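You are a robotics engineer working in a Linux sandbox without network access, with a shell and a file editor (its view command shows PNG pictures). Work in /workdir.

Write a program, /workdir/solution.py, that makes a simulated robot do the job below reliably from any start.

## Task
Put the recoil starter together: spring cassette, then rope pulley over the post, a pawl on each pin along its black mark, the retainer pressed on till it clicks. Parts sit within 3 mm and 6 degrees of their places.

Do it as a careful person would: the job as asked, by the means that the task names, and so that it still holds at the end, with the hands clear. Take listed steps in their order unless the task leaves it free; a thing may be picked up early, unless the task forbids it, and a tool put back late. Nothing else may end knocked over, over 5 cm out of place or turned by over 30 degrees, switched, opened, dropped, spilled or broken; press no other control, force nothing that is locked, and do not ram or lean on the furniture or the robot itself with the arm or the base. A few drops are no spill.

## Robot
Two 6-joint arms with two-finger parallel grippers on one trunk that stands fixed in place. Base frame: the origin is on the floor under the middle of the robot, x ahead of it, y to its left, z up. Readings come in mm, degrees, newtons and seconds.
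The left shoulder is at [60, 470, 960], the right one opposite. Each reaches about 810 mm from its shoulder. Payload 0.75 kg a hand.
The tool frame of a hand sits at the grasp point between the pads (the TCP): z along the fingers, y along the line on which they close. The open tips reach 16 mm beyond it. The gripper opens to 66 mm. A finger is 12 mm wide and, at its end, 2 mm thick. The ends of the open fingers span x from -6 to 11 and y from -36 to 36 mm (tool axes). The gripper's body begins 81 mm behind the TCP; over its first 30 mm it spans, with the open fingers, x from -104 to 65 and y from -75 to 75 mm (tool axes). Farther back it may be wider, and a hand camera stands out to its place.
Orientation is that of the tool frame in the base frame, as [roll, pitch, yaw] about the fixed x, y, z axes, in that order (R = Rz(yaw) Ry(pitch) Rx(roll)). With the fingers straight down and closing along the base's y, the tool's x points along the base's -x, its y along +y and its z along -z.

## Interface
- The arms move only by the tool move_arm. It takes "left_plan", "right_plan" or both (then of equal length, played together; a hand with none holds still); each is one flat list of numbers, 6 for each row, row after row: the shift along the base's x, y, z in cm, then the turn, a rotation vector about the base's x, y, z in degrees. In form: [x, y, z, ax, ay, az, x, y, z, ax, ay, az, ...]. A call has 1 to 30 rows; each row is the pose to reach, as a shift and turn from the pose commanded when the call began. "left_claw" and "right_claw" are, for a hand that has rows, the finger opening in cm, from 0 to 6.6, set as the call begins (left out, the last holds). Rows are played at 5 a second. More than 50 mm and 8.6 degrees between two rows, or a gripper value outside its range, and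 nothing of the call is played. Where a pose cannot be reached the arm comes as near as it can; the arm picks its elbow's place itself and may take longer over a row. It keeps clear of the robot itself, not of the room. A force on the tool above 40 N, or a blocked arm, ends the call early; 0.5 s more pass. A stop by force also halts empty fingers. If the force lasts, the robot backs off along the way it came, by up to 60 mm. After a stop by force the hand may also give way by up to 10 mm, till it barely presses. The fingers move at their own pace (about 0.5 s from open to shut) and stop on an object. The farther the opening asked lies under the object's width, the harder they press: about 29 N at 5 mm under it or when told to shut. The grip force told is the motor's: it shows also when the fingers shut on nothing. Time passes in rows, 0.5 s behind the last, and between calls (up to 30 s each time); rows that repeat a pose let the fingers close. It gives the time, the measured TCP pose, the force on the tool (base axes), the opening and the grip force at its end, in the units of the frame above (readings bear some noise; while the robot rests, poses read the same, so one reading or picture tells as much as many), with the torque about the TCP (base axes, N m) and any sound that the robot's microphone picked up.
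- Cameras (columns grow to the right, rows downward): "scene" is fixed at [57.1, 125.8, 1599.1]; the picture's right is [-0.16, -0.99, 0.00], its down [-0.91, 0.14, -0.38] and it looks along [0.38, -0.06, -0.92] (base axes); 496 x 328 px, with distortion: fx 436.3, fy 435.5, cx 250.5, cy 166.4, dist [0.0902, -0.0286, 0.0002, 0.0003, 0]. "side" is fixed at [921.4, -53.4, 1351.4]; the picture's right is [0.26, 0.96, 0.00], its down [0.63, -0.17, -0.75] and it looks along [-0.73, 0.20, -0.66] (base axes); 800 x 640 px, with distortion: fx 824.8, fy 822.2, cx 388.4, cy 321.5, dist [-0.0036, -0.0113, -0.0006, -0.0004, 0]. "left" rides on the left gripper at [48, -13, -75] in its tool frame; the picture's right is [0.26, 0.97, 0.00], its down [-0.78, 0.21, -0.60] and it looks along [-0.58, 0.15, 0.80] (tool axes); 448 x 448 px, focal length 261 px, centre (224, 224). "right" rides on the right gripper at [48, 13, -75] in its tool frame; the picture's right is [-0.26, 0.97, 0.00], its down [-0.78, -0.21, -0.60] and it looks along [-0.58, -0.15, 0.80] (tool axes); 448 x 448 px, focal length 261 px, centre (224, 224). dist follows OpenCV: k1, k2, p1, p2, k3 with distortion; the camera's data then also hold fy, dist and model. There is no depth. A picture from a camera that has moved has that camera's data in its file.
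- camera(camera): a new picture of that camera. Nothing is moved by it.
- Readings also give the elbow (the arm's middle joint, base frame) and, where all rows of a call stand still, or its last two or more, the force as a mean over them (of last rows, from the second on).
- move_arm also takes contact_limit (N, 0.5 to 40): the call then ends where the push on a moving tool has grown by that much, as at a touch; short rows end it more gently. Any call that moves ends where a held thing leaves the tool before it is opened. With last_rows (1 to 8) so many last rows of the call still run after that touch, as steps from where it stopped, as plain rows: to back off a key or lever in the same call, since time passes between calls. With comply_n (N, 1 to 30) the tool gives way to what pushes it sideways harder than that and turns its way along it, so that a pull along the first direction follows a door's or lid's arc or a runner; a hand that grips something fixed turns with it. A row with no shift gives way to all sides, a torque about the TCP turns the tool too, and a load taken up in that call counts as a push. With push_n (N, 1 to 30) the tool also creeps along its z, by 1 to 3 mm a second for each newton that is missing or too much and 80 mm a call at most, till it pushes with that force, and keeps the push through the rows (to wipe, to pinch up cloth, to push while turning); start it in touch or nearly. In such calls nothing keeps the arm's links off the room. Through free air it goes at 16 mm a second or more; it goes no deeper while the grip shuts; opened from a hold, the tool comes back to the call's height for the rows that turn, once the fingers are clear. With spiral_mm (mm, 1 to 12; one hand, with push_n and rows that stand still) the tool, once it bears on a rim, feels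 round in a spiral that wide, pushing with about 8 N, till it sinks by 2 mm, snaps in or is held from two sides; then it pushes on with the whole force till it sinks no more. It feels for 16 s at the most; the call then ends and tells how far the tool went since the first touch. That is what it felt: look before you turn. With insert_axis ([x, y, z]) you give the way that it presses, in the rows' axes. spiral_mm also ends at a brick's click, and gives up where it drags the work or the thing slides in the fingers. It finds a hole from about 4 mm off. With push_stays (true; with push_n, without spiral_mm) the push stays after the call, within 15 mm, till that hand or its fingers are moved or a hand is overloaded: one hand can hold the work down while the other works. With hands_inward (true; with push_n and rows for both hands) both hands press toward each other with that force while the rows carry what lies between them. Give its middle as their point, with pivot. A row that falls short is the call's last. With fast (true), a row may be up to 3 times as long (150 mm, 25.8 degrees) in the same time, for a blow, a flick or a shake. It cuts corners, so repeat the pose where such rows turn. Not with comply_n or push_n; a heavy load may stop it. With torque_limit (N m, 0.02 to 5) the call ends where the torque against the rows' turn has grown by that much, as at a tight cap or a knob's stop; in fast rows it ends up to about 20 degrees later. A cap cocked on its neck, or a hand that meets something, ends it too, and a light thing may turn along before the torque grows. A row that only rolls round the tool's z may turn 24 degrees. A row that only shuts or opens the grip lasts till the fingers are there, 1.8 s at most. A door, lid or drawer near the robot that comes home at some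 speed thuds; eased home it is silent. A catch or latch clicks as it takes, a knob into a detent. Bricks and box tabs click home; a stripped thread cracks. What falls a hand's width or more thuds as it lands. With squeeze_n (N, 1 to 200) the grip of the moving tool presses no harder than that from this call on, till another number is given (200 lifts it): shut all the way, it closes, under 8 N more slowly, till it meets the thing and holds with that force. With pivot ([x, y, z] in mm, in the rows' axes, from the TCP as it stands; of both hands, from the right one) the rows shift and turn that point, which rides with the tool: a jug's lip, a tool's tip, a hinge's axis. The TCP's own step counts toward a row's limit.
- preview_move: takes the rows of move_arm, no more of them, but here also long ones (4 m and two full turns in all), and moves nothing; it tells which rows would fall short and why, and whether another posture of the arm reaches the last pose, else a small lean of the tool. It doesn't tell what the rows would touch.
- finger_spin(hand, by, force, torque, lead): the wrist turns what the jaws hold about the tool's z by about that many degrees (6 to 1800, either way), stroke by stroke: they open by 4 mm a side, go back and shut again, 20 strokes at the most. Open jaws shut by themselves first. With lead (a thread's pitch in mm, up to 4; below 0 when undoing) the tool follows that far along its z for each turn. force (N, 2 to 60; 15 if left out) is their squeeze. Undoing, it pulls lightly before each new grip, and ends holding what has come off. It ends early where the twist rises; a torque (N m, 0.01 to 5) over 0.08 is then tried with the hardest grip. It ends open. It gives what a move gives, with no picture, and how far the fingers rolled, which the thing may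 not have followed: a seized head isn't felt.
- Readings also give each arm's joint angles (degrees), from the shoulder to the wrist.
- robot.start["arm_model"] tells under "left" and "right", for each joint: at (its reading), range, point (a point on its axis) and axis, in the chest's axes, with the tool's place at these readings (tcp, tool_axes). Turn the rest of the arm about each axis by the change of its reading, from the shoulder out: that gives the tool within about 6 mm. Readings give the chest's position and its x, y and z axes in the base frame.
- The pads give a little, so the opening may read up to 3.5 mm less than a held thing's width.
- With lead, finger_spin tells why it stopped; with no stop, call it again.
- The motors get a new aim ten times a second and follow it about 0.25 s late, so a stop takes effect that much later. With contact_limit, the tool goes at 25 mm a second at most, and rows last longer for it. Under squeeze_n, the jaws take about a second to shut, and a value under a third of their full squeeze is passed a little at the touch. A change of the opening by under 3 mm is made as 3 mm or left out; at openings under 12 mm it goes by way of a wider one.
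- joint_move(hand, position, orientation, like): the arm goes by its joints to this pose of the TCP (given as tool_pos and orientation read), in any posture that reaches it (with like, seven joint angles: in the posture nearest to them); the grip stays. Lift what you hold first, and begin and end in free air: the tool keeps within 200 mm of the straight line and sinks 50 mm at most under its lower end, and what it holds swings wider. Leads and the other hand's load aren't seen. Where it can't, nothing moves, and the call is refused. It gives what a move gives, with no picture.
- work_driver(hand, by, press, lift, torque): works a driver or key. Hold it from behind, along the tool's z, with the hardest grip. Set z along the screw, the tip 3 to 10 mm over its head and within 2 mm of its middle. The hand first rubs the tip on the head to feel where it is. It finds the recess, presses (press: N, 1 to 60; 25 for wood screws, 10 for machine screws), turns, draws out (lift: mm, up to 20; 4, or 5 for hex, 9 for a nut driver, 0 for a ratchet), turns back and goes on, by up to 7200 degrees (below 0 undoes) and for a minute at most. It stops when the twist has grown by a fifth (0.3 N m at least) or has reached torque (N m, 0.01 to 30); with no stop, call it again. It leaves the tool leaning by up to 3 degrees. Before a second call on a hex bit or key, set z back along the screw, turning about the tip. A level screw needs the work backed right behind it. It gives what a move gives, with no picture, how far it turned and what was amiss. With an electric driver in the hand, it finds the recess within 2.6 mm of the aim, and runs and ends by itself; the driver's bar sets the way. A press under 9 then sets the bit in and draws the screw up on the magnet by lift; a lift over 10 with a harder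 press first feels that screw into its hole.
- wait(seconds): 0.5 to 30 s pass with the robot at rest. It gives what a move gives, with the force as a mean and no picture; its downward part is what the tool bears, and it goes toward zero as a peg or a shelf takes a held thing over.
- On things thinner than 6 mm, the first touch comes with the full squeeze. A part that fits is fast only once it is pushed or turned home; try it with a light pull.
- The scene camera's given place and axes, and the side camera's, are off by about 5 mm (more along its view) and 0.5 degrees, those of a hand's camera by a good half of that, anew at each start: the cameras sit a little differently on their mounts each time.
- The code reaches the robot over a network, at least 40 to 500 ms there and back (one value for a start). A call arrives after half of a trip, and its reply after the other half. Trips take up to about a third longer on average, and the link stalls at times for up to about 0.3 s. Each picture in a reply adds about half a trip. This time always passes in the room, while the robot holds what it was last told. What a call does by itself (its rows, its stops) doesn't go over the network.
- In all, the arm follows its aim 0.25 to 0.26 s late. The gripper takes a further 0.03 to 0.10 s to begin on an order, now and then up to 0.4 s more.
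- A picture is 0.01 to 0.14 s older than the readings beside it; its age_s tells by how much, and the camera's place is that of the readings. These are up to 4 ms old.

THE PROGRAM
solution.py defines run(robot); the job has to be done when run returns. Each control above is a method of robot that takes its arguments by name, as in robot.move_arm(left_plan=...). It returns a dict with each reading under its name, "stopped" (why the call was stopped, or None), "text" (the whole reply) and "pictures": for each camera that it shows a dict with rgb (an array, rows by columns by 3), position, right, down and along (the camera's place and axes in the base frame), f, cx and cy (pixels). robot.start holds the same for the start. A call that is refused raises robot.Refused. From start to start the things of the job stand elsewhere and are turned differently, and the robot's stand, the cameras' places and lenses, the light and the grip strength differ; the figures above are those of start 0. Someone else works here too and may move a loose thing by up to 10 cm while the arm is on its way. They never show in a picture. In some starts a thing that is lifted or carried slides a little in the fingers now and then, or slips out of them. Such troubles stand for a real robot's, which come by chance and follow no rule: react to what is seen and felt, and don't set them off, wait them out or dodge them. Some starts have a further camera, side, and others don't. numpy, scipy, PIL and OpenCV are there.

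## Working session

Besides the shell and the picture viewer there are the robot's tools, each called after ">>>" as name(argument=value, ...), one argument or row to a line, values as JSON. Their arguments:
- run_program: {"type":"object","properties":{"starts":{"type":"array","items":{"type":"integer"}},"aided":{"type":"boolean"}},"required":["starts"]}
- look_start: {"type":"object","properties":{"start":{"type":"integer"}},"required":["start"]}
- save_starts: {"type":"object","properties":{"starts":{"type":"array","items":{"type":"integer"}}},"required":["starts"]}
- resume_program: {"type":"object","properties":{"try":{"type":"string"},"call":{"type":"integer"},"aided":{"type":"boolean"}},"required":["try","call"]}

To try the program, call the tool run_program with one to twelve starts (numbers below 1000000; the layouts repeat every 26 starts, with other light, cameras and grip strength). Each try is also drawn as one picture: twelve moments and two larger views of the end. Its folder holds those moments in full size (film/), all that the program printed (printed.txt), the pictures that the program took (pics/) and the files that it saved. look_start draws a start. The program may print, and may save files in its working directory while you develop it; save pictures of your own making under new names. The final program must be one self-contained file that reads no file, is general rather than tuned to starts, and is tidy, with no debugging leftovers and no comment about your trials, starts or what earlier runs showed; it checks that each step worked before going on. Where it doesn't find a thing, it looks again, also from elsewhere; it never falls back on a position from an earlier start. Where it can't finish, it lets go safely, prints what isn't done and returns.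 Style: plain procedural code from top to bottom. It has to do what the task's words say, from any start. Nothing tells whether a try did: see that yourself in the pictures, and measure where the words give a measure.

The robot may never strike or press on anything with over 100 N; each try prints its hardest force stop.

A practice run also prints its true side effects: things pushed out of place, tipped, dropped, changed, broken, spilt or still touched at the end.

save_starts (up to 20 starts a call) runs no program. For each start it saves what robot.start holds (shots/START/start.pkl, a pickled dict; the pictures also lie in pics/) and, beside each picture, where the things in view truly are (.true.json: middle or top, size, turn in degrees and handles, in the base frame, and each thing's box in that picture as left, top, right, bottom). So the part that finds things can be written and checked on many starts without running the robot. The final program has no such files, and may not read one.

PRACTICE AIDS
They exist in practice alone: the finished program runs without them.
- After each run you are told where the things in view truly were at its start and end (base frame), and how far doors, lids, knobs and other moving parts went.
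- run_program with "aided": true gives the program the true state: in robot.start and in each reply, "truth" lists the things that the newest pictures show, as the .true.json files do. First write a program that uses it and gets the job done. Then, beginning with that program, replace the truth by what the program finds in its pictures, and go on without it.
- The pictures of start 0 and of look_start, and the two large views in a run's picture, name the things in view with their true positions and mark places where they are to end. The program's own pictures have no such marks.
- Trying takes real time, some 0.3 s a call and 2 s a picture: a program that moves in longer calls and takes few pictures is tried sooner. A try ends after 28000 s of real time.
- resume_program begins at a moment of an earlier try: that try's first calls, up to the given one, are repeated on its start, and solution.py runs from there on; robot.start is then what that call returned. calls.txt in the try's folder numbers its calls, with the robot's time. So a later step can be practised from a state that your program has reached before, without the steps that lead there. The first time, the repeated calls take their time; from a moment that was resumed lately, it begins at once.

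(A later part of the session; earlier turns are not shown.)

```bash
cd /workdir; cat > lib_dev.py <<'E'
import pickle, json, glob, numpy as np
def load(s):
    d=pickle.load(open(f'/workdir/shots/{s}/start.pkl','rb'))
    T={}
    for f in sorted(glob.glob(f'/workdir/shots/{s}/pics/*.true.json')):
        for t in json.load(open(f))['things']:
            key=(t['name'],tuple(t['centre']))
            T[key]=t
    return d,list(T.values())
E
python3 -c "
from lib_dev import *
P=['starter housing','spring cassette','rope pulley','starter pawl','retainer']
for s in range(26):
    d,T=load(s)
    print(s,list(d['pictures']),'L',d['left_tool_pos'],d['left_orientation'],'R',d['right_tool_pos'],d['right_orientation'], 'chest',d['chest position'], 'scene',d['pictures']['scene']['position'],d['pictures']['scene']['rgb'].shape, round(d['pictures']['scene']['f']))
    for p in P:
        for t in T:
            if t['name']==p: print('    ',p,t['centre'],t['size'],t['yaw'],t['foot_top_z'])
    print('    other:',[(t['name'],t['centre'][:2],t.get('foot_top_z',[0,0])[1]) for t in T if t['name'] not in P])
" > summary.txt; head -c 29000 summary.txt
```

```text
0 ['scene', 'right', 'left', 'side'] L [423.4, 299.4, 1035.3] [179.6, -1.0, 179.9] R [335.7, -108.0, 1021.0] [-179.0, -0.8, -179.7] chest [-0.0, -0.0, 960.0] scene [  57.1  125.8 1599.1] (328, 496, 3) 436
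     starter housing [396.0, 106.0, 729.0] [128.0, 159.0, 55.0] -44.0 [702.0, 757.0]
     spring cassette [209.0, 95.0, 707.0] [56.0, 53.0, 10.0] 83.0 [702.0, 712.0]
     rope pulley [334.0, -50.0, 718.0] [78.0, 78.0, 32.0] -137.0 [702.0, 734.0]
     starter pawl [357.0, 202.0, 706.0] [12.0, 27.0, 9.0] 88.0 [702.0, 711.0]
     starter pawl [516.0, 18.0, 706.0] [12.0, 27.0, 9.0] -47.0 [702.0, 711.0]
     retainer [391.0, 256.0, 709.0] [42.0, 40.0, 14.0] 139.0 [702.0, 716.0]
    other: [('fuel bottle cap', [389.0, 389.0], 896.0), ('fuel bottle', [389.0, 389.0], 892.0), ('funnel', [502.0, 304.0], 802.0), ('hose clips carton', [580.0, 148.0], 772.0), ('parts scale tare button', [558.0, 494.0], 0), ('measuring jug', [742.0, 361.0], 847.0)]
1 ['scene', 'right', 'left', 'side'] L [393.1, 140.9, 971.2] [179.1, -0.9, 179.8] R [381.0, -169.0, 960.6] [-179.1, -0.9, -179.8] chest [-0.0, 0.1, 960.3] scene [ 104.6 -199.3 1587.4] (328, 496, 3) 430
     starter housing [491.0, -20.0, 729.0] [128.0, 159.0, 55.0] -82.0 [702.0, 757.0]
     spring cassette [531.0, 141.0, 707.0] [56.0, 53.0, 10.0] 132.0 [702.0, 712.0]
     rope pulley [427.0, 139.0, 718.0] [78.0, 78.0, 32.0] 180.0 [702.0, 734.0]
     starter pawl [506.0, -179.0, 706.0] [12.0, 27.0, 9.0] 163.0 [702.0, 711.0]
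     starter pawl [326.0, -109.0, 706.0] [12.0, 27.0, 9.0] -139.0 [702.0, 711.0]
     retainer [427.0, -149.0, 709.0] [42.0, 40.0, 14.0] 8.0 [702.0, 716.0]
    other: [('fuel bottle cap', [700.0, 150.0], 896.0), ('fuel bottle', [700.0, 150.0], 892.0), ('hose clips carton', [665.0, -155.0], 772.0), ('funnel', [720.0, 10.0], 802.0)]
2 ['scene', 'right', 'left', 'side'] L [369.3, 195.0, 978.4] [179.1, -1.0, 179.9] R [449.8, -722.8, 927.9] [178.9, -1.6, 179.7] chest [0.1, -0.0, 959.8] scene [ 387.  -465.6 1830. ] (328, 496, 3) 438
     starter housing [426.0, 84.0, 729.0] [128.0, 159.0, 55.0] 118.0 [702.0, 757.0]
     spring cassette [486.0, 290.0, 707.0] [56.0, 53.0, 10.0] 56.0 [702.0, 712.0]
     rope pulley [569.0, 209.0, 718.0] [78.0, 78.0, 32.0] 179.0 [702.0, 734.0]
     starter pawl [584.0, 36.0, 706.0] [12.0, 27.0, 9.0] 159.0 [702.0, 711.0]
     starter pawl [506.0, -35.0, 706.0] [12.0, 27.0, 9.0] -57.0 [702.0, 711.0]
     retainer [520.0, -108.0, 709.0] [42.0, 40.0, 14.0] 59.0 [702.0, 716.0]
    other: [('fuel bottle cap', [530.0, 389.0], 896.0), ('fuel bottle', [530.0, 389.0], 892.0), ('funnel', [643.0, 304.0], 802.0), ('hose clips carton', [721.0, 148.0], 772.0)]
3 ['scene', 'right', 'left', 'side'] L [328.1, 132.0, 986.7] [178.9, -0.7, 179.9] R [357.5, -216.7, 1045.6] [-179.2, -0.7, -179.8] chest [0.0, 0.1, 959.9] scene [ 134.6 -122.1 1650.9] (328, 496, 3) 438
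     starter housing [398.0, -92.0, 729.0] [128.0, 159.0, 55.0] -175.0 [702.0, 757.0]
     spring cassette [462.0, 54.0, 707.0] [56.0, 53.0, 10.0] -126.0 [702.0, 712.0]
     rope pulley [258.0, 35.0, 718.0] [78.0, 78.0, 32.0] -117.0 [702.0, 734.0]
     starter pawl [407.0, 137.0, 706.0] [12.0, 27.0, 9.0] 22.0 [702.0, 711.0]
     starter pawl [377.0, 78.0, 706.0] [12.0, 27.0, 9.0] -24.0 [702.0, 711.0]
     retainer [434.0, -233.0, 709.0] [42.0, 40.0, 14.0] 90.0 [702.0, 716.0]
    other: [('fuel bottle cap', [600.0, 150.0], 896.0), ('fuel bottle', [600.0, 150.0], 892.0), ('hose clips carton', [565.0, -155.0], 772.0), ('funnel', [620.0, 10.0], 802.0)]
4 ['scene', 'right', 'left', 'side'] L [343.0, 82.3, 1015.5] [178.8, -0.8, 179.7] R [373.4, -263.5, 1033.0] [-179.3, -1.0, -179.9] chest [-0.1, -0.1, 960.1] scene [ 404.   -11.6 1642.3] (328, 496, 3) 378
     starter housing [439.0, -97.0, 729.0] [128.0, 159.0, 55.0] -91.0 [702.0, 757.0]
     spring cassette [532.0, 53.0, 707.0] [56.0, 53.0, 10.0] 2.0 [702.0, 712.0]
     rope pulley [367.0, 78.0, 718.0] [78.0, 78.0, 32.0] -40.0 [702.0, 734.0]
     starter pawl [320.0, -189.0, 706.0] [12.0, 27.0, 9.0] 157.0 [702.0, 711.0]
     starter pawl [300.0, -88.0, 706.0] [12.0, 27.0, 9.0] 152.0 [702.0, 711.0]
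     retainer [391.0, -244.0, 709.0] [42.0, 40.0, 14.0] 112.0 [702.0, 716.0]
    other: [('fuel bottle cap', [650.0, 100.0], 896.0), ('hose clips carton', [615.0, -205.0], 772.0), ('fuel bottle', [650.0, 100.0], 892.0), ('funnel', [670.0, -40.0], 802.0)]
5 ['scene', 'right', 'left', 'side'] L [354.6, 220.1, 998.2] [179.4, -0.9, 179.9] R [447.4, -726.6, 921.6] [178.9, -1.6, 179.9] chest [-0.0, -0.0, 960.0] scene [ 778.7   -6.1 1811.1] (328, 496, 3) 438
     starter housing [526.0, 116.0, 729.0] [128.0, 159.0, 55.0] -45.0 [702.0, 757.0]
     spring cassette [420.0, 298.0, 707.0] [56.0, 53.0, 10.0] 142.0 [702.0, 712.0]
     rope pulley [344.0, 173.0, 718.0] [78.0, 78.0, 32.0] 14.0 [702.0, 734.0]
     starter pawl [558.0, -26.0, 706.0] [12.0, 27.0, 9.0] -112.0 [702.0, 711.0]
     starter pawl [555.0, -90.0, 706.0] [12.0, 27.0, 9.0] 68.0 [702.0, 711.0]
     retainer [410.0, 57.0, 709.0] [42.0, 40.0, 14.0] 114.0 [702.0, 716.0]
    other: [('fuel bottle cap', [530.0, 389.0], 896.0), ('fuel bottle', [530.0, 389.0], 892.0), ('funnel', [643.0, 304.0], 802.0)]
6 ['scene', 'right', 'left', 'side'] L [402.4, 108.8, 956.6] [179.1, -0.9, 179.8] R [373.1, -186.3, 1019.4] [-179.2, -1.0, -179.8] chest [-0.0, -0.1, 959.9] scene [ 557.6 -120.4 1595.8] (328, 496, 3) 358
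     starter housing [443.0, -69.0, 729.0] [128.0, 159.0, 55.0] -101.0 [702.0, 757.0]
     spring cassette [474.0, 106.0, 707.0] [56.0, 53.0, 10.0] 168.0 [702.0, 712.0]
     rope pulley [372.0, 96.0, 718.0] [78.0, 78.0, 32.0] -157.0 [702.0, 734.0]
     starter pawl [571.0, 73.0, 706.0] [12.0, 27.0, 9.0] 45.0 [702.0, 711.0]
     starter pawl [444.0, -179.0, 706.0] [12.0, 27.0, 9.0] 160.0 [702.0, 711.0]
     retainer [574.0, -63.0, 709.0] [42.0, 40.0, 14.0] 73.0 [702.0, 716.0]
    other: [('fuel bottle cap', [650.0, 100.0], 896.0), ('fuel bottle', [650.0, 100.0], 892.0), ('hose clips carton', [615.0, -205.0], 772.0), ('funnel', [670.0, -40.0], 802.0)]
7 ['scene', 'right', 'left', 'side'] L [363.9, 205.2, 1004.2] [179.1, -0.9, 179.8] R [323.3, -141.8, 1004.5] [-179.0, -0.9, -179.8] chest [-0.0, -0.1, 959.9] scene [ 698.2   77.2 1613.2] (328, 496, 3) 371
     starter housing [505.0, -8.0, 729.0] [128.0, 159.0, 55.0] 44.0 [702.0, 757.0]
     spring cassette [614.0, -144.0, 707.0] [56.0, 53.0, 10.0] 24.0 [702.0, 712.0]
     rope pulley [330.0, 49.0, 718.0] [78.0, 78.0, 32.0] -58.0 [702.0, 734.0]
     starter pawl [499.0, -222.0, 706.0] [12.0, 27.0, 9.0] -110.0 [702.0, 711.0]
     starter pawl [511.0, 136.0, 706.0] [12.0, 27.0, 9.0] 112.0 [702.0, 711.0]
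     retainer [445.0, -142.0, 709.0] [42.0, 40.0, 14.0] -61.0 [702.0, 716.0]
    other: [('fuel bottle cap', [530.0, 247.0], 896.0), ('fuel bottle', [530.0, 247.0], 892.0), ('funnel', [643.0, 163.0], 802.0)]
8 ['scene', 'right', 'left', 'side'] L [363.6, 204.8, 1014.2] [179.2, -1.1, 179.9] R [392.4, -138.7, 966.3] [-179.1, -0.9, -179.7] chest [-0.0, 0.0, 960.1] scene [ 176.8  -22.  1606. ] (328, 496, 3) 369
     starter housing [420.0, 80.0, 729.0] [128.0, 159.0, 55.0] -45.0 [702.0, 757.0]
     spring cassette [319.0, 222.0, 707.0] [56.0, 53.0, 10.0] 138.0 [702.0, 712.0]
     rope pulley [256.0, 108.0, 718.0] [78.0, 78.0, 32.0] 166.0 [702.0, 734.0]
     starter pawl [367.0, -131.0, 706.0] [12.0, 27.0, 9.0] -119.0 [702.0, 711.0]
     starter pawl [483.0, -16.0, 706.0] [12.0, 27.0, 9.0] 69.0 [702.0, 711.0]
     retainer [308.0, 14.0, 709.0] [42.0, 40.0, 14.0] -86.0 [702.0, 716.0]
    other: [('fuel bottle cap', [424.0, 354.0], 896.0), ('fuel bottle', [424.0, 354.0], 892.0), ('funnel', [537.0, 269.0], 802.0), ('hose clips carton', [615.0, 113.0], 772.0)]
9 ['scene', 'right', 'left', 'side'] L [337.9, 246.5, 1015.0] [179.3, -1.0, 180.0] R [344.0, -75.1, 960.6] [-178.9, -0.8, -179.7] chest [-0.1, -0.0, 960.1] scene [ 515.1   27.9 1618.6] (328, 496, 3) 379
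     starter housing [485.0, 149.0, 729.0] [128.0, 159.0, 55.0] -47.0 [702.0, 757.0]
     spring cassette [454.0, 307.0, 707.0] [56.0, 53.0, 10.0] -83.0 [702.0, 712.0]
     rope pulley [351.0, 224.0, 718.0] [78.0, 78.0, 32.0] -19.0 [702.0, 734.0]
     starter pawl [370.0, 95.0, 706.0] [12.0, 27.0, 9.0] -168.0 [702.0, 711.0]
     starter pawl [563.0, -19.0, 706.0] [12.0, 27.0, 9.0] -112.0 [702.0, 711.0]
     retainer [336.0, 358.0, 709.0] [42.0, 40.0, 14.0] 96.0 [702.0, 716.0]
    other: [('fuel bottle cap', [495.0, 424.0], 896.0), ('fuel bottle', [495.0, 424.0], 892.0), ('funnel', [608.0, 339.0], 802.0)]
10 ['scene', 'right', 'left', 'side'] L [449.5, 228.3, 937.7] [179.4, -1.1, 179.8] R [331.9, -119.0, 1036.1] [-179.0, -0.8, -179.7] chest [-0.2, 0.1, 960.0] scene [  13.5  -27.7 1604.8] (328, 496, 3) 428
     starter housing [298.0, -79.0, 729.0] [128.0, 159.0, 55.0] -142.0 [702.0, 757.0]
     spring cassette [437.0, 88.0, 707.0] [56.0, 53.0, 10.0] 24.0 [702.0, 712.0]
     rope pulley [299.0, 122.0, 718.0] [78.0, 78.0, 32.0] -94.0 [702.0, 734.0]
     starter pawl [525.0, 122.0, 706.0] [12.0, 27.0, 9.0] 49.0 [702.0, 711.0]
     starter pawl [443.0, 17.0, 706.0] [12.0, 27.0, 9.0] 31.0 [702.0, 711.0]
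     retainer [441.0, -186.0, 709.0] [42.0, 40.0, 14.0] 103.0 [702.0, 716.0]
    other: [('fuel bottle cap', [600.0, 150.0], 896.0), ('fuel bottle', [600.0, 150.0], 892.0), ('funnel', [620.0, 10.0], 802.0), ('hose clips carton', [565.0, -155.0], 772.0), ('index card', [800.0, 350.0], 705.0)]
11 ['scene', 'right', 'left', 'side'] L [376.2, 180.6, 982.5] [179.3, -0.9, 179.8] R [403.2, -101.0, 949.4] [-179.0, -0.9, -179.7] chest [-0.1, 0.0, 960.1] scene [ 114.1 -100.3 1587.7] (328, 496, 3) 438
     starter housing [331.0, 30.0, 729.0] [128.0, 159.0, 55.0] 48.0 [702.0, 757.0]
     spring cassette [342.0, 250.0, 707.0] [56.0, 53.0, 10.0] -158.0 [702.0, 712.0]
     rope pulley [395.0, 157.0, 718.0] [78.0, 78.0, 32.0] 46.0 [702.0, 734.0]
     starter pawl [454.0, -43.0, 706.0] [12.0, 27.0, 9.0] 164.0 [702.0, 711.0]
     starter pawl [411.0, -99.0, 706.0] [12.0, 27.0, 9.0] -21.0 [702.0, 711.0]
     retainer [507.0, 65.0, 709.0] [42.0, 40.0, 14.0] 29.0 [702.0, 716.0]
    other: [('fuel bottle cap', [389.0, 389.0], 896.0), ('fuel bottle', [389.0, 389.0], 892.0), ('funnel', [502.0, 304.0], 802.0), ('hose clips carton', [580.0, 148.0], 772.0)]
12 ['scene', 'right', 'left', 'side'] L [384.2, 162.3, 971.5] [179.1, -0.9, 179.8] R [367.3, -197.0, 942.6] [-179.3, -0.8, -179.6] chest [-0.0, -0.1, 959.9] scene [ 780.1 -177.5 1889.6] (328, 496, 3) 438
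     starter housing [499.0, -124.0, 729.0] [128.0, 159.0, 55.0] 38.0 [702.0, 757.0]
     spring cassette [435.0, 223.0, 707.0] [56.0, 53.0, 10.0] 137.0 [702.0, 712.0]
     rope pulley [377.0, 97.0, 718.0] [78.0, 78.0, 32.0] 124.0 [702.0, 734.0]
     starter pawl [552.0, 131.0, 706.0] [12.0, 27.0, 9.0] 101.0 [702.0, 711.0]
     starter pawl [528.0, 76.0, 706.0] [12.0, 27.0, 9.0] 129.0 [702.0, 711.0]
     retainer [572.0, -29.0, 709.0] [42.0, 40.0, 14.0] 37.0 [702.0, 716.0]
    other: [('fuel bottle cap', [530.0, 318.0], 896.0), ('fuel bottle', [530.0, 318.0], 892.0), ('funnel', [643.0, 234.0], 802.0), ('hose clips carton', [721.0, 78.0], 772.0)]
13 ['scene', 'right', 'left', 'side'] L [451.0, 364.1, 1026.0] [179.6, -1.1, 179.9] R [351.1, -3.7, 984.8] [-178.8, -0.8, -179.4] chest [-0.1, 0.2, 960.0] scene [ 700.   -23.2 1937.4] (328, 496, 3) 438
     starter housing [455.0, 187.0, 729.0] [128.0, 159.0, 55.0] -45.0 [702.0, 757.0]
     spring cassette [432.0, 359.0, 707.0] [56.0, 53.0, 10.0] 103.0 [702.0, 712.0]
     rope pulley [343.0, 278.0, 718.0] [78.0, 78.0, 32.0] 123.0 [702.0, 734.0]
     starter pawl [547.0, 146.0, 706.0] [12.0, 27.0, 9.0] 43.0 [702.0, 711.0]
     starter pawl [457.0, -58.0, 706.0] [12.0, 27.0, 9.0] 129.0 [702.0, 711.0]
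     retainer [452.0, 20.0, 709.0] [42.0, 40.0, 14.0] -52.0 [702.0, 716.0]
    other: [('fuel bottle cap', [459.0, 460.0], 896.0), ('fuel bottle', [459.0, 460.0], 892.0), ('funnel', [573.0, 375.0], 802.0), ('hose clips carton', [650.0, 219.0], 772.0), ('parts scale tare button', [628.0, 565.0], 0), ('measuring jug', [813.0, 432.0], 847.0)]
14 ['scene', 'right', 'left', 'side'] L [428.3, 218.4, 971.8] [179.3, -1.0, 179.8] R [399.0, -117.8, 948.9] [-179.1, -0.9, -179.7] chest [0.2, 0.0, 960.1] scene [ 181.9   10.6 1644.6] (328, 496, 3) 380
     starter housing [402.0, -50.0, 729.0] [128.0, 159.0, 55.0] 32.0 [702.0, 757.0]
     spring cassette [437.0, 129.0, 707.0] [56.0, 53.0, 10.0] -6.0 [702.0, 712.0]
     rope pulley [309.0, 160.0, 718.0] [78.0, 78.0, 32.0] -51.0 [702.0, 734.0]
     starter pawl [559.0, -58.0, 706.0] [12.0, 27.0, 9.0] 132.0 [702.0, 711.0]
     starter pawl [513.0, 53.0, 706.0] [12.0, 27.0, 9.0] -77.0 [702.0, 711.0]
     retainer [466.0, -193.0, 709.0] [42.0, 40.0, 14.0] 112.0 [702.0, 716.0]
    other: [('fuel bottle cap', [460.0, 318.0], 896.0), ('fuel bottle', [460.0, 318.0], 892.0), ('funnel', [573.0, 233.0], 802.0), ('hose clips carton', [651.0, 78.0], 772.0), ('measuring jug', [813.0, 290.0], 847.0)]
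15 ['scene', 'right', 'left', 'side'] L [381.3, 170.5, 964.6] [179.1, -0.9, 179.8] R [385.9, -156.6, 964.8] [-179.1, -0.9, -179.7] chest [0.0, 0.1, 959.9] scene [  60.1   59.2 1609.2] (328, 496, 3) 338
     starter housing [403.0, -40.0, 729.0] [128.0, 159.0, 55.0] -90.0 [702.0, 757.0]
     spring cassette [468.0, 128.0, 707.0] [56.0, 53.0, 10.0] -77.0 [702.0, 712.0]
     rope pulley [269.0, 71.0, 718.0] [78.0, 78.0, 32.0] 91.0 [702.0, 734.0]
     starter pawl [409.0, -144.0, 706.0] [12.0, 27.0, 9.0] -41.0 [702.0, 711.0]
     starter pawl [529.0, 47.0, 706.0] [12.0, 27.0, 9.0] -173.0 [702.0, 711.0]
     retainer [261.0, -68.0, 709.0] [42.0, 40.0, 14.0] 137.0 [702.0, 716.0]
    other: [('fuel bottle cap', [600.0, 150.0], 896.0), ('hose clips carton', [565.0, -155.0], 772.0), ('fuel bottle', [600.0, 150.0], 892.0), ('funnel', [620.0, 10.0], 802.0)]
16 ['scene', 'right', 'left', 'side'] L [479.4, 317.6, 967.9] [179.6, -1.1, -180.0] R [340.3, -89.8, 972.2] [-179.0, -0.7, -179.6] chest [-0.1, 0.1, 959.8] scene [ 627.7   44.3 1573. ] (328, 496, 3) 387
     starter housing [444.0, 117.0, 729.0] [128.0, 159.0, 55.0] -46.0 [702.0, 757.0]
     spring cassette [232.0, 141.0, 707.0] [56.0, 53.0, 10.0] -94.0 [702.0, 712.0]
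     rope pulley [380.0, -25.0, 718.0] [78.0, 78.0, 32.0] -58.0 [702.0, 734.0]
     starter pawl [346.0, 245.0, 706.0] [12.0, 27.0, 9.0] 161.0 [702.0, 711.0]
     starter pawl [500.0, 17.0, 706.0] [12.0, 27.0, 9.0] 107.0 [702.0, 711.0]
     retainer [565.0, 62.0, 709.0] [42.0, 40.0, 14.0] -123.0 [702.0, 716.0]
    other: [('fuel bottle cap', [459.0, 389.0], 896.0), ('fuel bottle', [459.0, 389.0], 892.0), ('funnel', [573.0, 304.0], 802.0), ('hose clips carton', [650.0, 149.0], 772.0), ('parts scale tare button', [628.0, 495.0], 0), ('measuring jug', [813.0, 361.0], 847.0), ('parts scale', [650.0, 594.0], 720.0), ('index card', [459.0, 672.0], 705.0)]
17 ['scene', 'right', 'left', 'side'] L [373.6, 185.4, 990.7] [179.4, -0.9, 179.7] R [332.1, -118.9, 1043.6] [-179.0, -0.8, -179.8] chest [-0.1, -0.1, 960.1] scene [ 532.2  -52.3 1653.1] (328, 496, 3) 370
     starter housing [499.0, 3.0, 729.0] [128.0, 159.0, 55.0] -132.0 [702.0, 757.0]
     spring cassette [336.0, 215.0, 707.0] [56.0, 53.0, 10.0] 85.0 [702.0, 712.0]
     rope pulley [389.0, 119.0, 718.0] [78.0, 78.0, 32.0] -45.0 [702.0, 734.0]
     starter pawl [382.0, -100.0, 706.0] [12.0, 27.0, 9.0] 41.0 [702.0, 711.0]
     starter pawl [501.0, -136.0, 706.0] [12.0, 27.0, 9.0] -175.0 [702.0, 711.0]
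     retainer [621.0, -62.0, 709.0] [42.0, 40.0, 14.0] -146.0 [702.0, 716.0]
    other: [('fuel bottle cap', [460.0, 318.0], 896.0), ('fuel bottle', [460.0, 318.0], 892.0), ('funnel', [573.0, 233.0], 802.0), ('hose clips carton', [651.0, 78.0], 772.0), ('parts scale tare button', [629.0, 424.0], 0)]
18 ['scene', 'right', 'left', 'side'] L [353.8, 327.5, 962.9] [179.5, -0.9, 179.9] R [402.7, -103.3, 951.0] [-179.1, -0.9, -179.7] chest [-0.0, -0.1, 959.9] scene [ 132.9   -5.5 1621.4] (328, 496, 3) 341
     starter housing [490.0, 80.0, 729.0] [128.0, 159.0, 55.0] -45.0 [702.0, 757.0]
     spring cassette [388.0, 253.0, 707.0] [56.0, 53.0, 10.0] -135.0 [702.0, 712.0]
     rope pulley [331.0, 172.0, 718.0] [78.0, 78.0, 32.0] -24.0 [702.0, 734.0]
     starter pawl [481.0, -142.0, 706.0] [12.0, 27.0, 9.0] -95.0 [702.0, 711.0]
     starter pawl [267.0, 55.0, 706.0] [12.0, 27.0, 9.0] -104.0 [702.0, 711.0]
     retainer [365.0, 16.0, 709.0] [42.0, 40.0, 14.0] -17.0 [702.0, 716.0]
    other: [('fuel bottle cap', [495.0, 354.0], 896.0), ('fuel bottle', [495.0, 354.0], 892.0), ('funnel', [608.0, 269.0], 802.0), ('hose clips carton', [686.0, 113.0], 772.0), ('parts scale tare button', [664.0, 459.0], 0), ('index card', [495.0, 636.0], 705.0)]
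19 ['scene', 'right', 'left', 'side'] L [338.4, 306.8, 996.8] [179.4, -1.0, 179.9] R [285.3, -25.6, 911.7] [-178.8, -0.8, -179.6] chest [-0.1, 0.1, 960.1] scene [ 165.5  300.2 1683.9] (328, 496, 3) 369
     starter housing [435.0, 108.0, 729.0] [128.0, 159.0, 55.0] -59.0 [702.0, 757.0]
     spring cassette [591.0, 54.0, 707.0] [56.0, 53.0, 10.0] -47.0 [702.0, 712.0]
     rope pulley [270.0, 317.0, 718.0] [78.0, 78.0, 32.0] -132.0 [702.0, 734.0]
     starter pawl [378.0, -15.0, 706.0] [12.0, 27.0, 9.0] 22.0 [702.0, 711.0]
     starter pawl [419.0, -76.0, 706.0] [12.0, 27.0, 9.0] -125.0 [702.0, 711.0]
     retainer [579.0, -29.0, 709.0] [42.0, 40.0, 14.0] -44.0 [702.0, 716.0]
    other: [('fuel bottle cap', [459.0, 389.0], 896.0), ('fuel bottle', [459.0, 389.0], 892.0), ('funnel', [573.0, 304.0], 802.0), ('hose clips carton', [650.0, 149.0], 772.0), ('parts scale tare button', [628.0, 495.0], 0)]
20 ['scene', 'right', 'left', 'side'] L [400.8, 220.7, 936.9] [179.2, -1.1, 179.8] R [281.8, -57.9, 950.5] [-178.9, -0.6, -179.7] chest [0.0, -0.2, 959.9] scene [ -13.6   30.5 1591.2] (328, 496, 3) 364
     starter housing [444.0, 28.0, 729.0] [128.0, 159.0, 55.0] 20.0 [702.0, 757.0]
     spring cassette [342.0, 284.0, 707.0] [56.0, 53.0, 10.0] 145.0 [702.0, 712.0]
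     rope pulley [285.0, 136.0, 718.0] [78.0, 78.0, 32.0] 43.0 [702.0, 734.0]
     starter pawl [390.0, 213.0, 706.0] [12.0, 27.0, 9.0] 150.0 [702.0, 711.0]
     starter pawl [266.0, 0.0, 706.0] [12.0, 27.0, 9.0] -36.0 [702.0, 711.0]
     retainer [411.0, -137.0, 709.0] [42.0, 40.0, 14.0] -145.0 [702.0, 716.0]
    other: [('fuel bottle cap', [424.0, 354.0], 896.0), ('fuel bottle', [424.0, 354.0], 892.0), ('funnel', [537.0, 269.0], 802.0), ('hose clips carton', [615.0, 113.0], 772.0), ('parts scale tare button', [593.0, 459.0], 0), ('measuring jug', [778.0, 325.0], 847.0)]
21 ['scene', 'right', 'left', 'side'] L [366.6, 199.2, 934.3] [179.3, -0.8, 179.9] R [393.2, -137.6, 960.0] [-179.1, -0.8, -179.7] chest [-0.0, -0.0, 959.9] scene [ 130.5  -12.7 1563.4] (328, 496, 3) 438
     starter housing [502.0, 143.0, 729.0] [128.0, 159.0, 55.0] -44.0 [702.0, 757.0]
     spring cassette [339.0, 145.0, 707.0] [56.0, 53.0, 10.0] 70.0 [702.0, 712.0]
     rope pulley [453.0, -25.0, 718.0] [78.0, 78.0, 32.0] 61.0 [702.0, 734.0]
     starter pawl [556.0, 19.0, 706.0] [12.0, 27.0, 9.0] 141.0 [702.0, 711.0]
     starter pawl [550.0, 58.0, 706.0] [12.0, 27.0, 9.0] 119.0 [702.0, 711.0]
     retainer [404.0, 284.0, 709.0] [42.0, 40.0, 14.0] 173.0 [702.0, 716.0]
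    other: [('fuel bottle cap', [495.0, 424.0], 896.0), ('fuel bottle', [495.0, 424.0], 892.0), ('funnel', [608.0, 339.0], 802.0), ('hose clips carton', [686.0, 184.0], 772.0)]
22 ['scene', 'right', 'left', 'side'] L [417.6, 328.6, 1029.3] [179.5, -1.1, 179.9] R [395.8, -129.1, 938.3] [-179.1, -0.9, -179.7] chest [-0.1, -0.1, 959.9] scene [ 607.8  181.9 1580.6] (328, 496, 3) 438
     starter housing [429.0, 52.0, 729.0] [128.0, 159.0, 55.0] -49.0 [702.0, 757.0]
     spring cassette [316.0, 272.0, 707.0] [56.0, 53.0, 10.0] 40.0 [702.0, 712.0]
     rope pulley [353.0, 162.0, 718.0] [78.0, 78.0, 32.0] -59.0 [702.0, 734.0]
     starter pawl [329.0, -12.0, 706.0] [12.0, 27.0, 9.0] 38.0 [702.0, 711.0]
     starter pawl [560.0, 22.0, 706.0] [12.0, 27.0, 9.0] 61.0 [702.0, 711.0]
     retainer [434.0, -127.0, 709.0] [42.0, 40.0, 14.0] 166.0 [702.0, 716.0]
    other: [('fuel bottle cap', [424.0, 354.0], 896.0), ('fuel bottle', [424.0, 354.0], 892.0), ('funnel', [537.0, 269.0], 802.0), ('parts scale tare button', [593.0, 459.0], 0), ('hose clips carton', [615.0, 113.0], 772.0), ('parts scale', [615.0, 559.0], 720.0), ('measuring jug', [778.0, 325.0], 847.0), ('index card', [424.0, 636.0], 705.0)]
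23 ['scene', 'right', 'left', 'side'] L [372.1, 245.2, 1039.9] [179.2, -1.0, 179.9] R [325.1, -137.1, 1002.0] [-179.1, -0.9, -179.7] chest [0.1, 0.0, 960.0] scene [ 431.     5.6 1639.4] (328, 496, 3) 353
     starter housing [455.0, 45.0, 729.0] [128.0, 159.0, 55.0] -45.0 [702.0, 757.0]
     spring cassette [421.0, 215.0, 707.0] [56.0, 53.0, 10.0] -107.0 [702.0, 712.0]
     rope pulley [260.0, 97.0, 718.0] [78.0, 78.0, 32.0] 33.0 [702.0, 734.0]
     starter pawl [489.0, 169.0, 706.0] [12.0, 27.0, 9.0] -86.0 [702.0, 711.0]
     starter pawl [547.0, -11.0, 706.0] [12.0, 27.0, 9.0] -22.0 [702.0, 711.0]
     retainer [414.0, -125.0, 709.0] [42.0, 40.0, 14.0] 94.0 [702.0, 716.0]
    other: [('fuel bottle cap', [460.0, 318.0], 896.0), ('fuel bottle', [460.0, 318.0], 892.0), ('funnel', [573.0, 233.0], 802.0), ('hose clips carton', [651.0, 78.0], 772.0), ('parts scale tare button', [629.0, 424.0], 0)]
24 ['scene', 'right', 'left', 'side'] L [353.9, 265.5, 1031.2] [179.3, -0.9, 179.8] R [283.2, -51.8, 1037.8] [-178.9, -0.7, -179.6] chest [-0.1, 0.0, 960.0] scene [ 419.2  -71.3 1654.5] (328, 496, 3) 374
     starter housing [457.0, 80.0, 729.0] [128.0, 159.0, 55.0] -36.0 [702.0, 757.0]
     spring cassette [428.0, 257.0, 707.0] [56.0, 53.0, 10.0] 64.0 [702.0, 712.0]
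     rope pulley [327.0, 192.0, 718.0] [78.0, 78.0, 32.0] -88.0 [702.0, 734.0]
     starter pawl [396.0, -64.0, 706.0] [12.0, 27.0, 9.0] -171.0 [702.0, 711.0]
     starter pawl [429.0, -110.0, 706.0] [12.0, 27.0, 9.0] 79.0 [702.0, 711.0]
     retainer [582.0, -28.0, 709.0] [42.0, 40.0, 14.0] -61.0 [702.0, 716.0]
    other: [('fuel bottle cap', [495.0, 354.0], 896.0), ('fuel bottle', [495.0, 354.0], 892.0), ('funnel', [608.0, 269.0], 802.0)]
25 ['scene', 'right', 'left', 'side'] L [359.8, 212.4, 1031.3] [179.3, -0.9, 179.8] R [402.2, -107.5, 955.2] [-179.0, -1.0, -179.7] chest [0.1, 0.0, 960.2] scene [ 140.7  219.6 1649. ] (328, 496, 3) 438
     starter housing [406.0, -3.0, 729.0] [128.0, 159.0, 55.0] -47.0 [702.0, 757.0]
     spring cassette [453.0, -153.0, 707.0] [56.0, 53.0, 10.0] -144.0 [702.0, 712.0]
     rope pulley [281.0, 129.0, 718.0] [78.0, 78.0, 32.0] -76.0 [702.0, 734.0]
     starter pawl [594.0, -111.0, 706.0] [12.0, 27.0, 9.0] -1.0 [702.0, 711.0]
     starter pawl [257.0, 29.0, 706.0] [12.0, 27.0, 9.0] 87.0 [702.0, 711.0]
     retainer [572.0, -54.0, 709.0] [42.0, 40.0, 14.0] -58.0 [702.0, 716.0]
    other: [('fuel bottle cap', [495.0, 283.0], 896.0), ('fuel bottle', [495.0, 283.0], 892.0), ('funnel', [608.0, 198.0], 802.0), ('hose clips carton', [686.0, 43.0], 772.0)]
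```

```bash
cd /workdir; python3 -c "
from lib_dev import *
import cv2
for g in range(3):
    ims=[]
    for s in range(g*9,min(26,g*9+9)):
        d,T=load(s)
        im=d['pictures']['scene']['rgb'].copy()
        c=np.zeros((400,600,3),np.uint8); h,w=im.shape[:2]
        sc=min(600/w,400/h); im=cv2.resize(im,None,fx=sc,fy=sc,interpolation=cv2.INTER_CUBIC); c[:im.shape[0],:im.shape[1]]=im[:400,:600]
        cv2.putText(c,str(s),(5,25),0,0.9,(0,255,0),2); ims.append(c)
    while len(ims)<9: ims.append(np.zeros((400,600,3),np.uint8))
    M=np.vstack([np.hstack(ims[i*3:i*3+3]) for i in range(3)])
    cv2.imwrite(f'pics/m_scene{g}.png',M[:,:,::-1])
"
```

```text
(no output)
```

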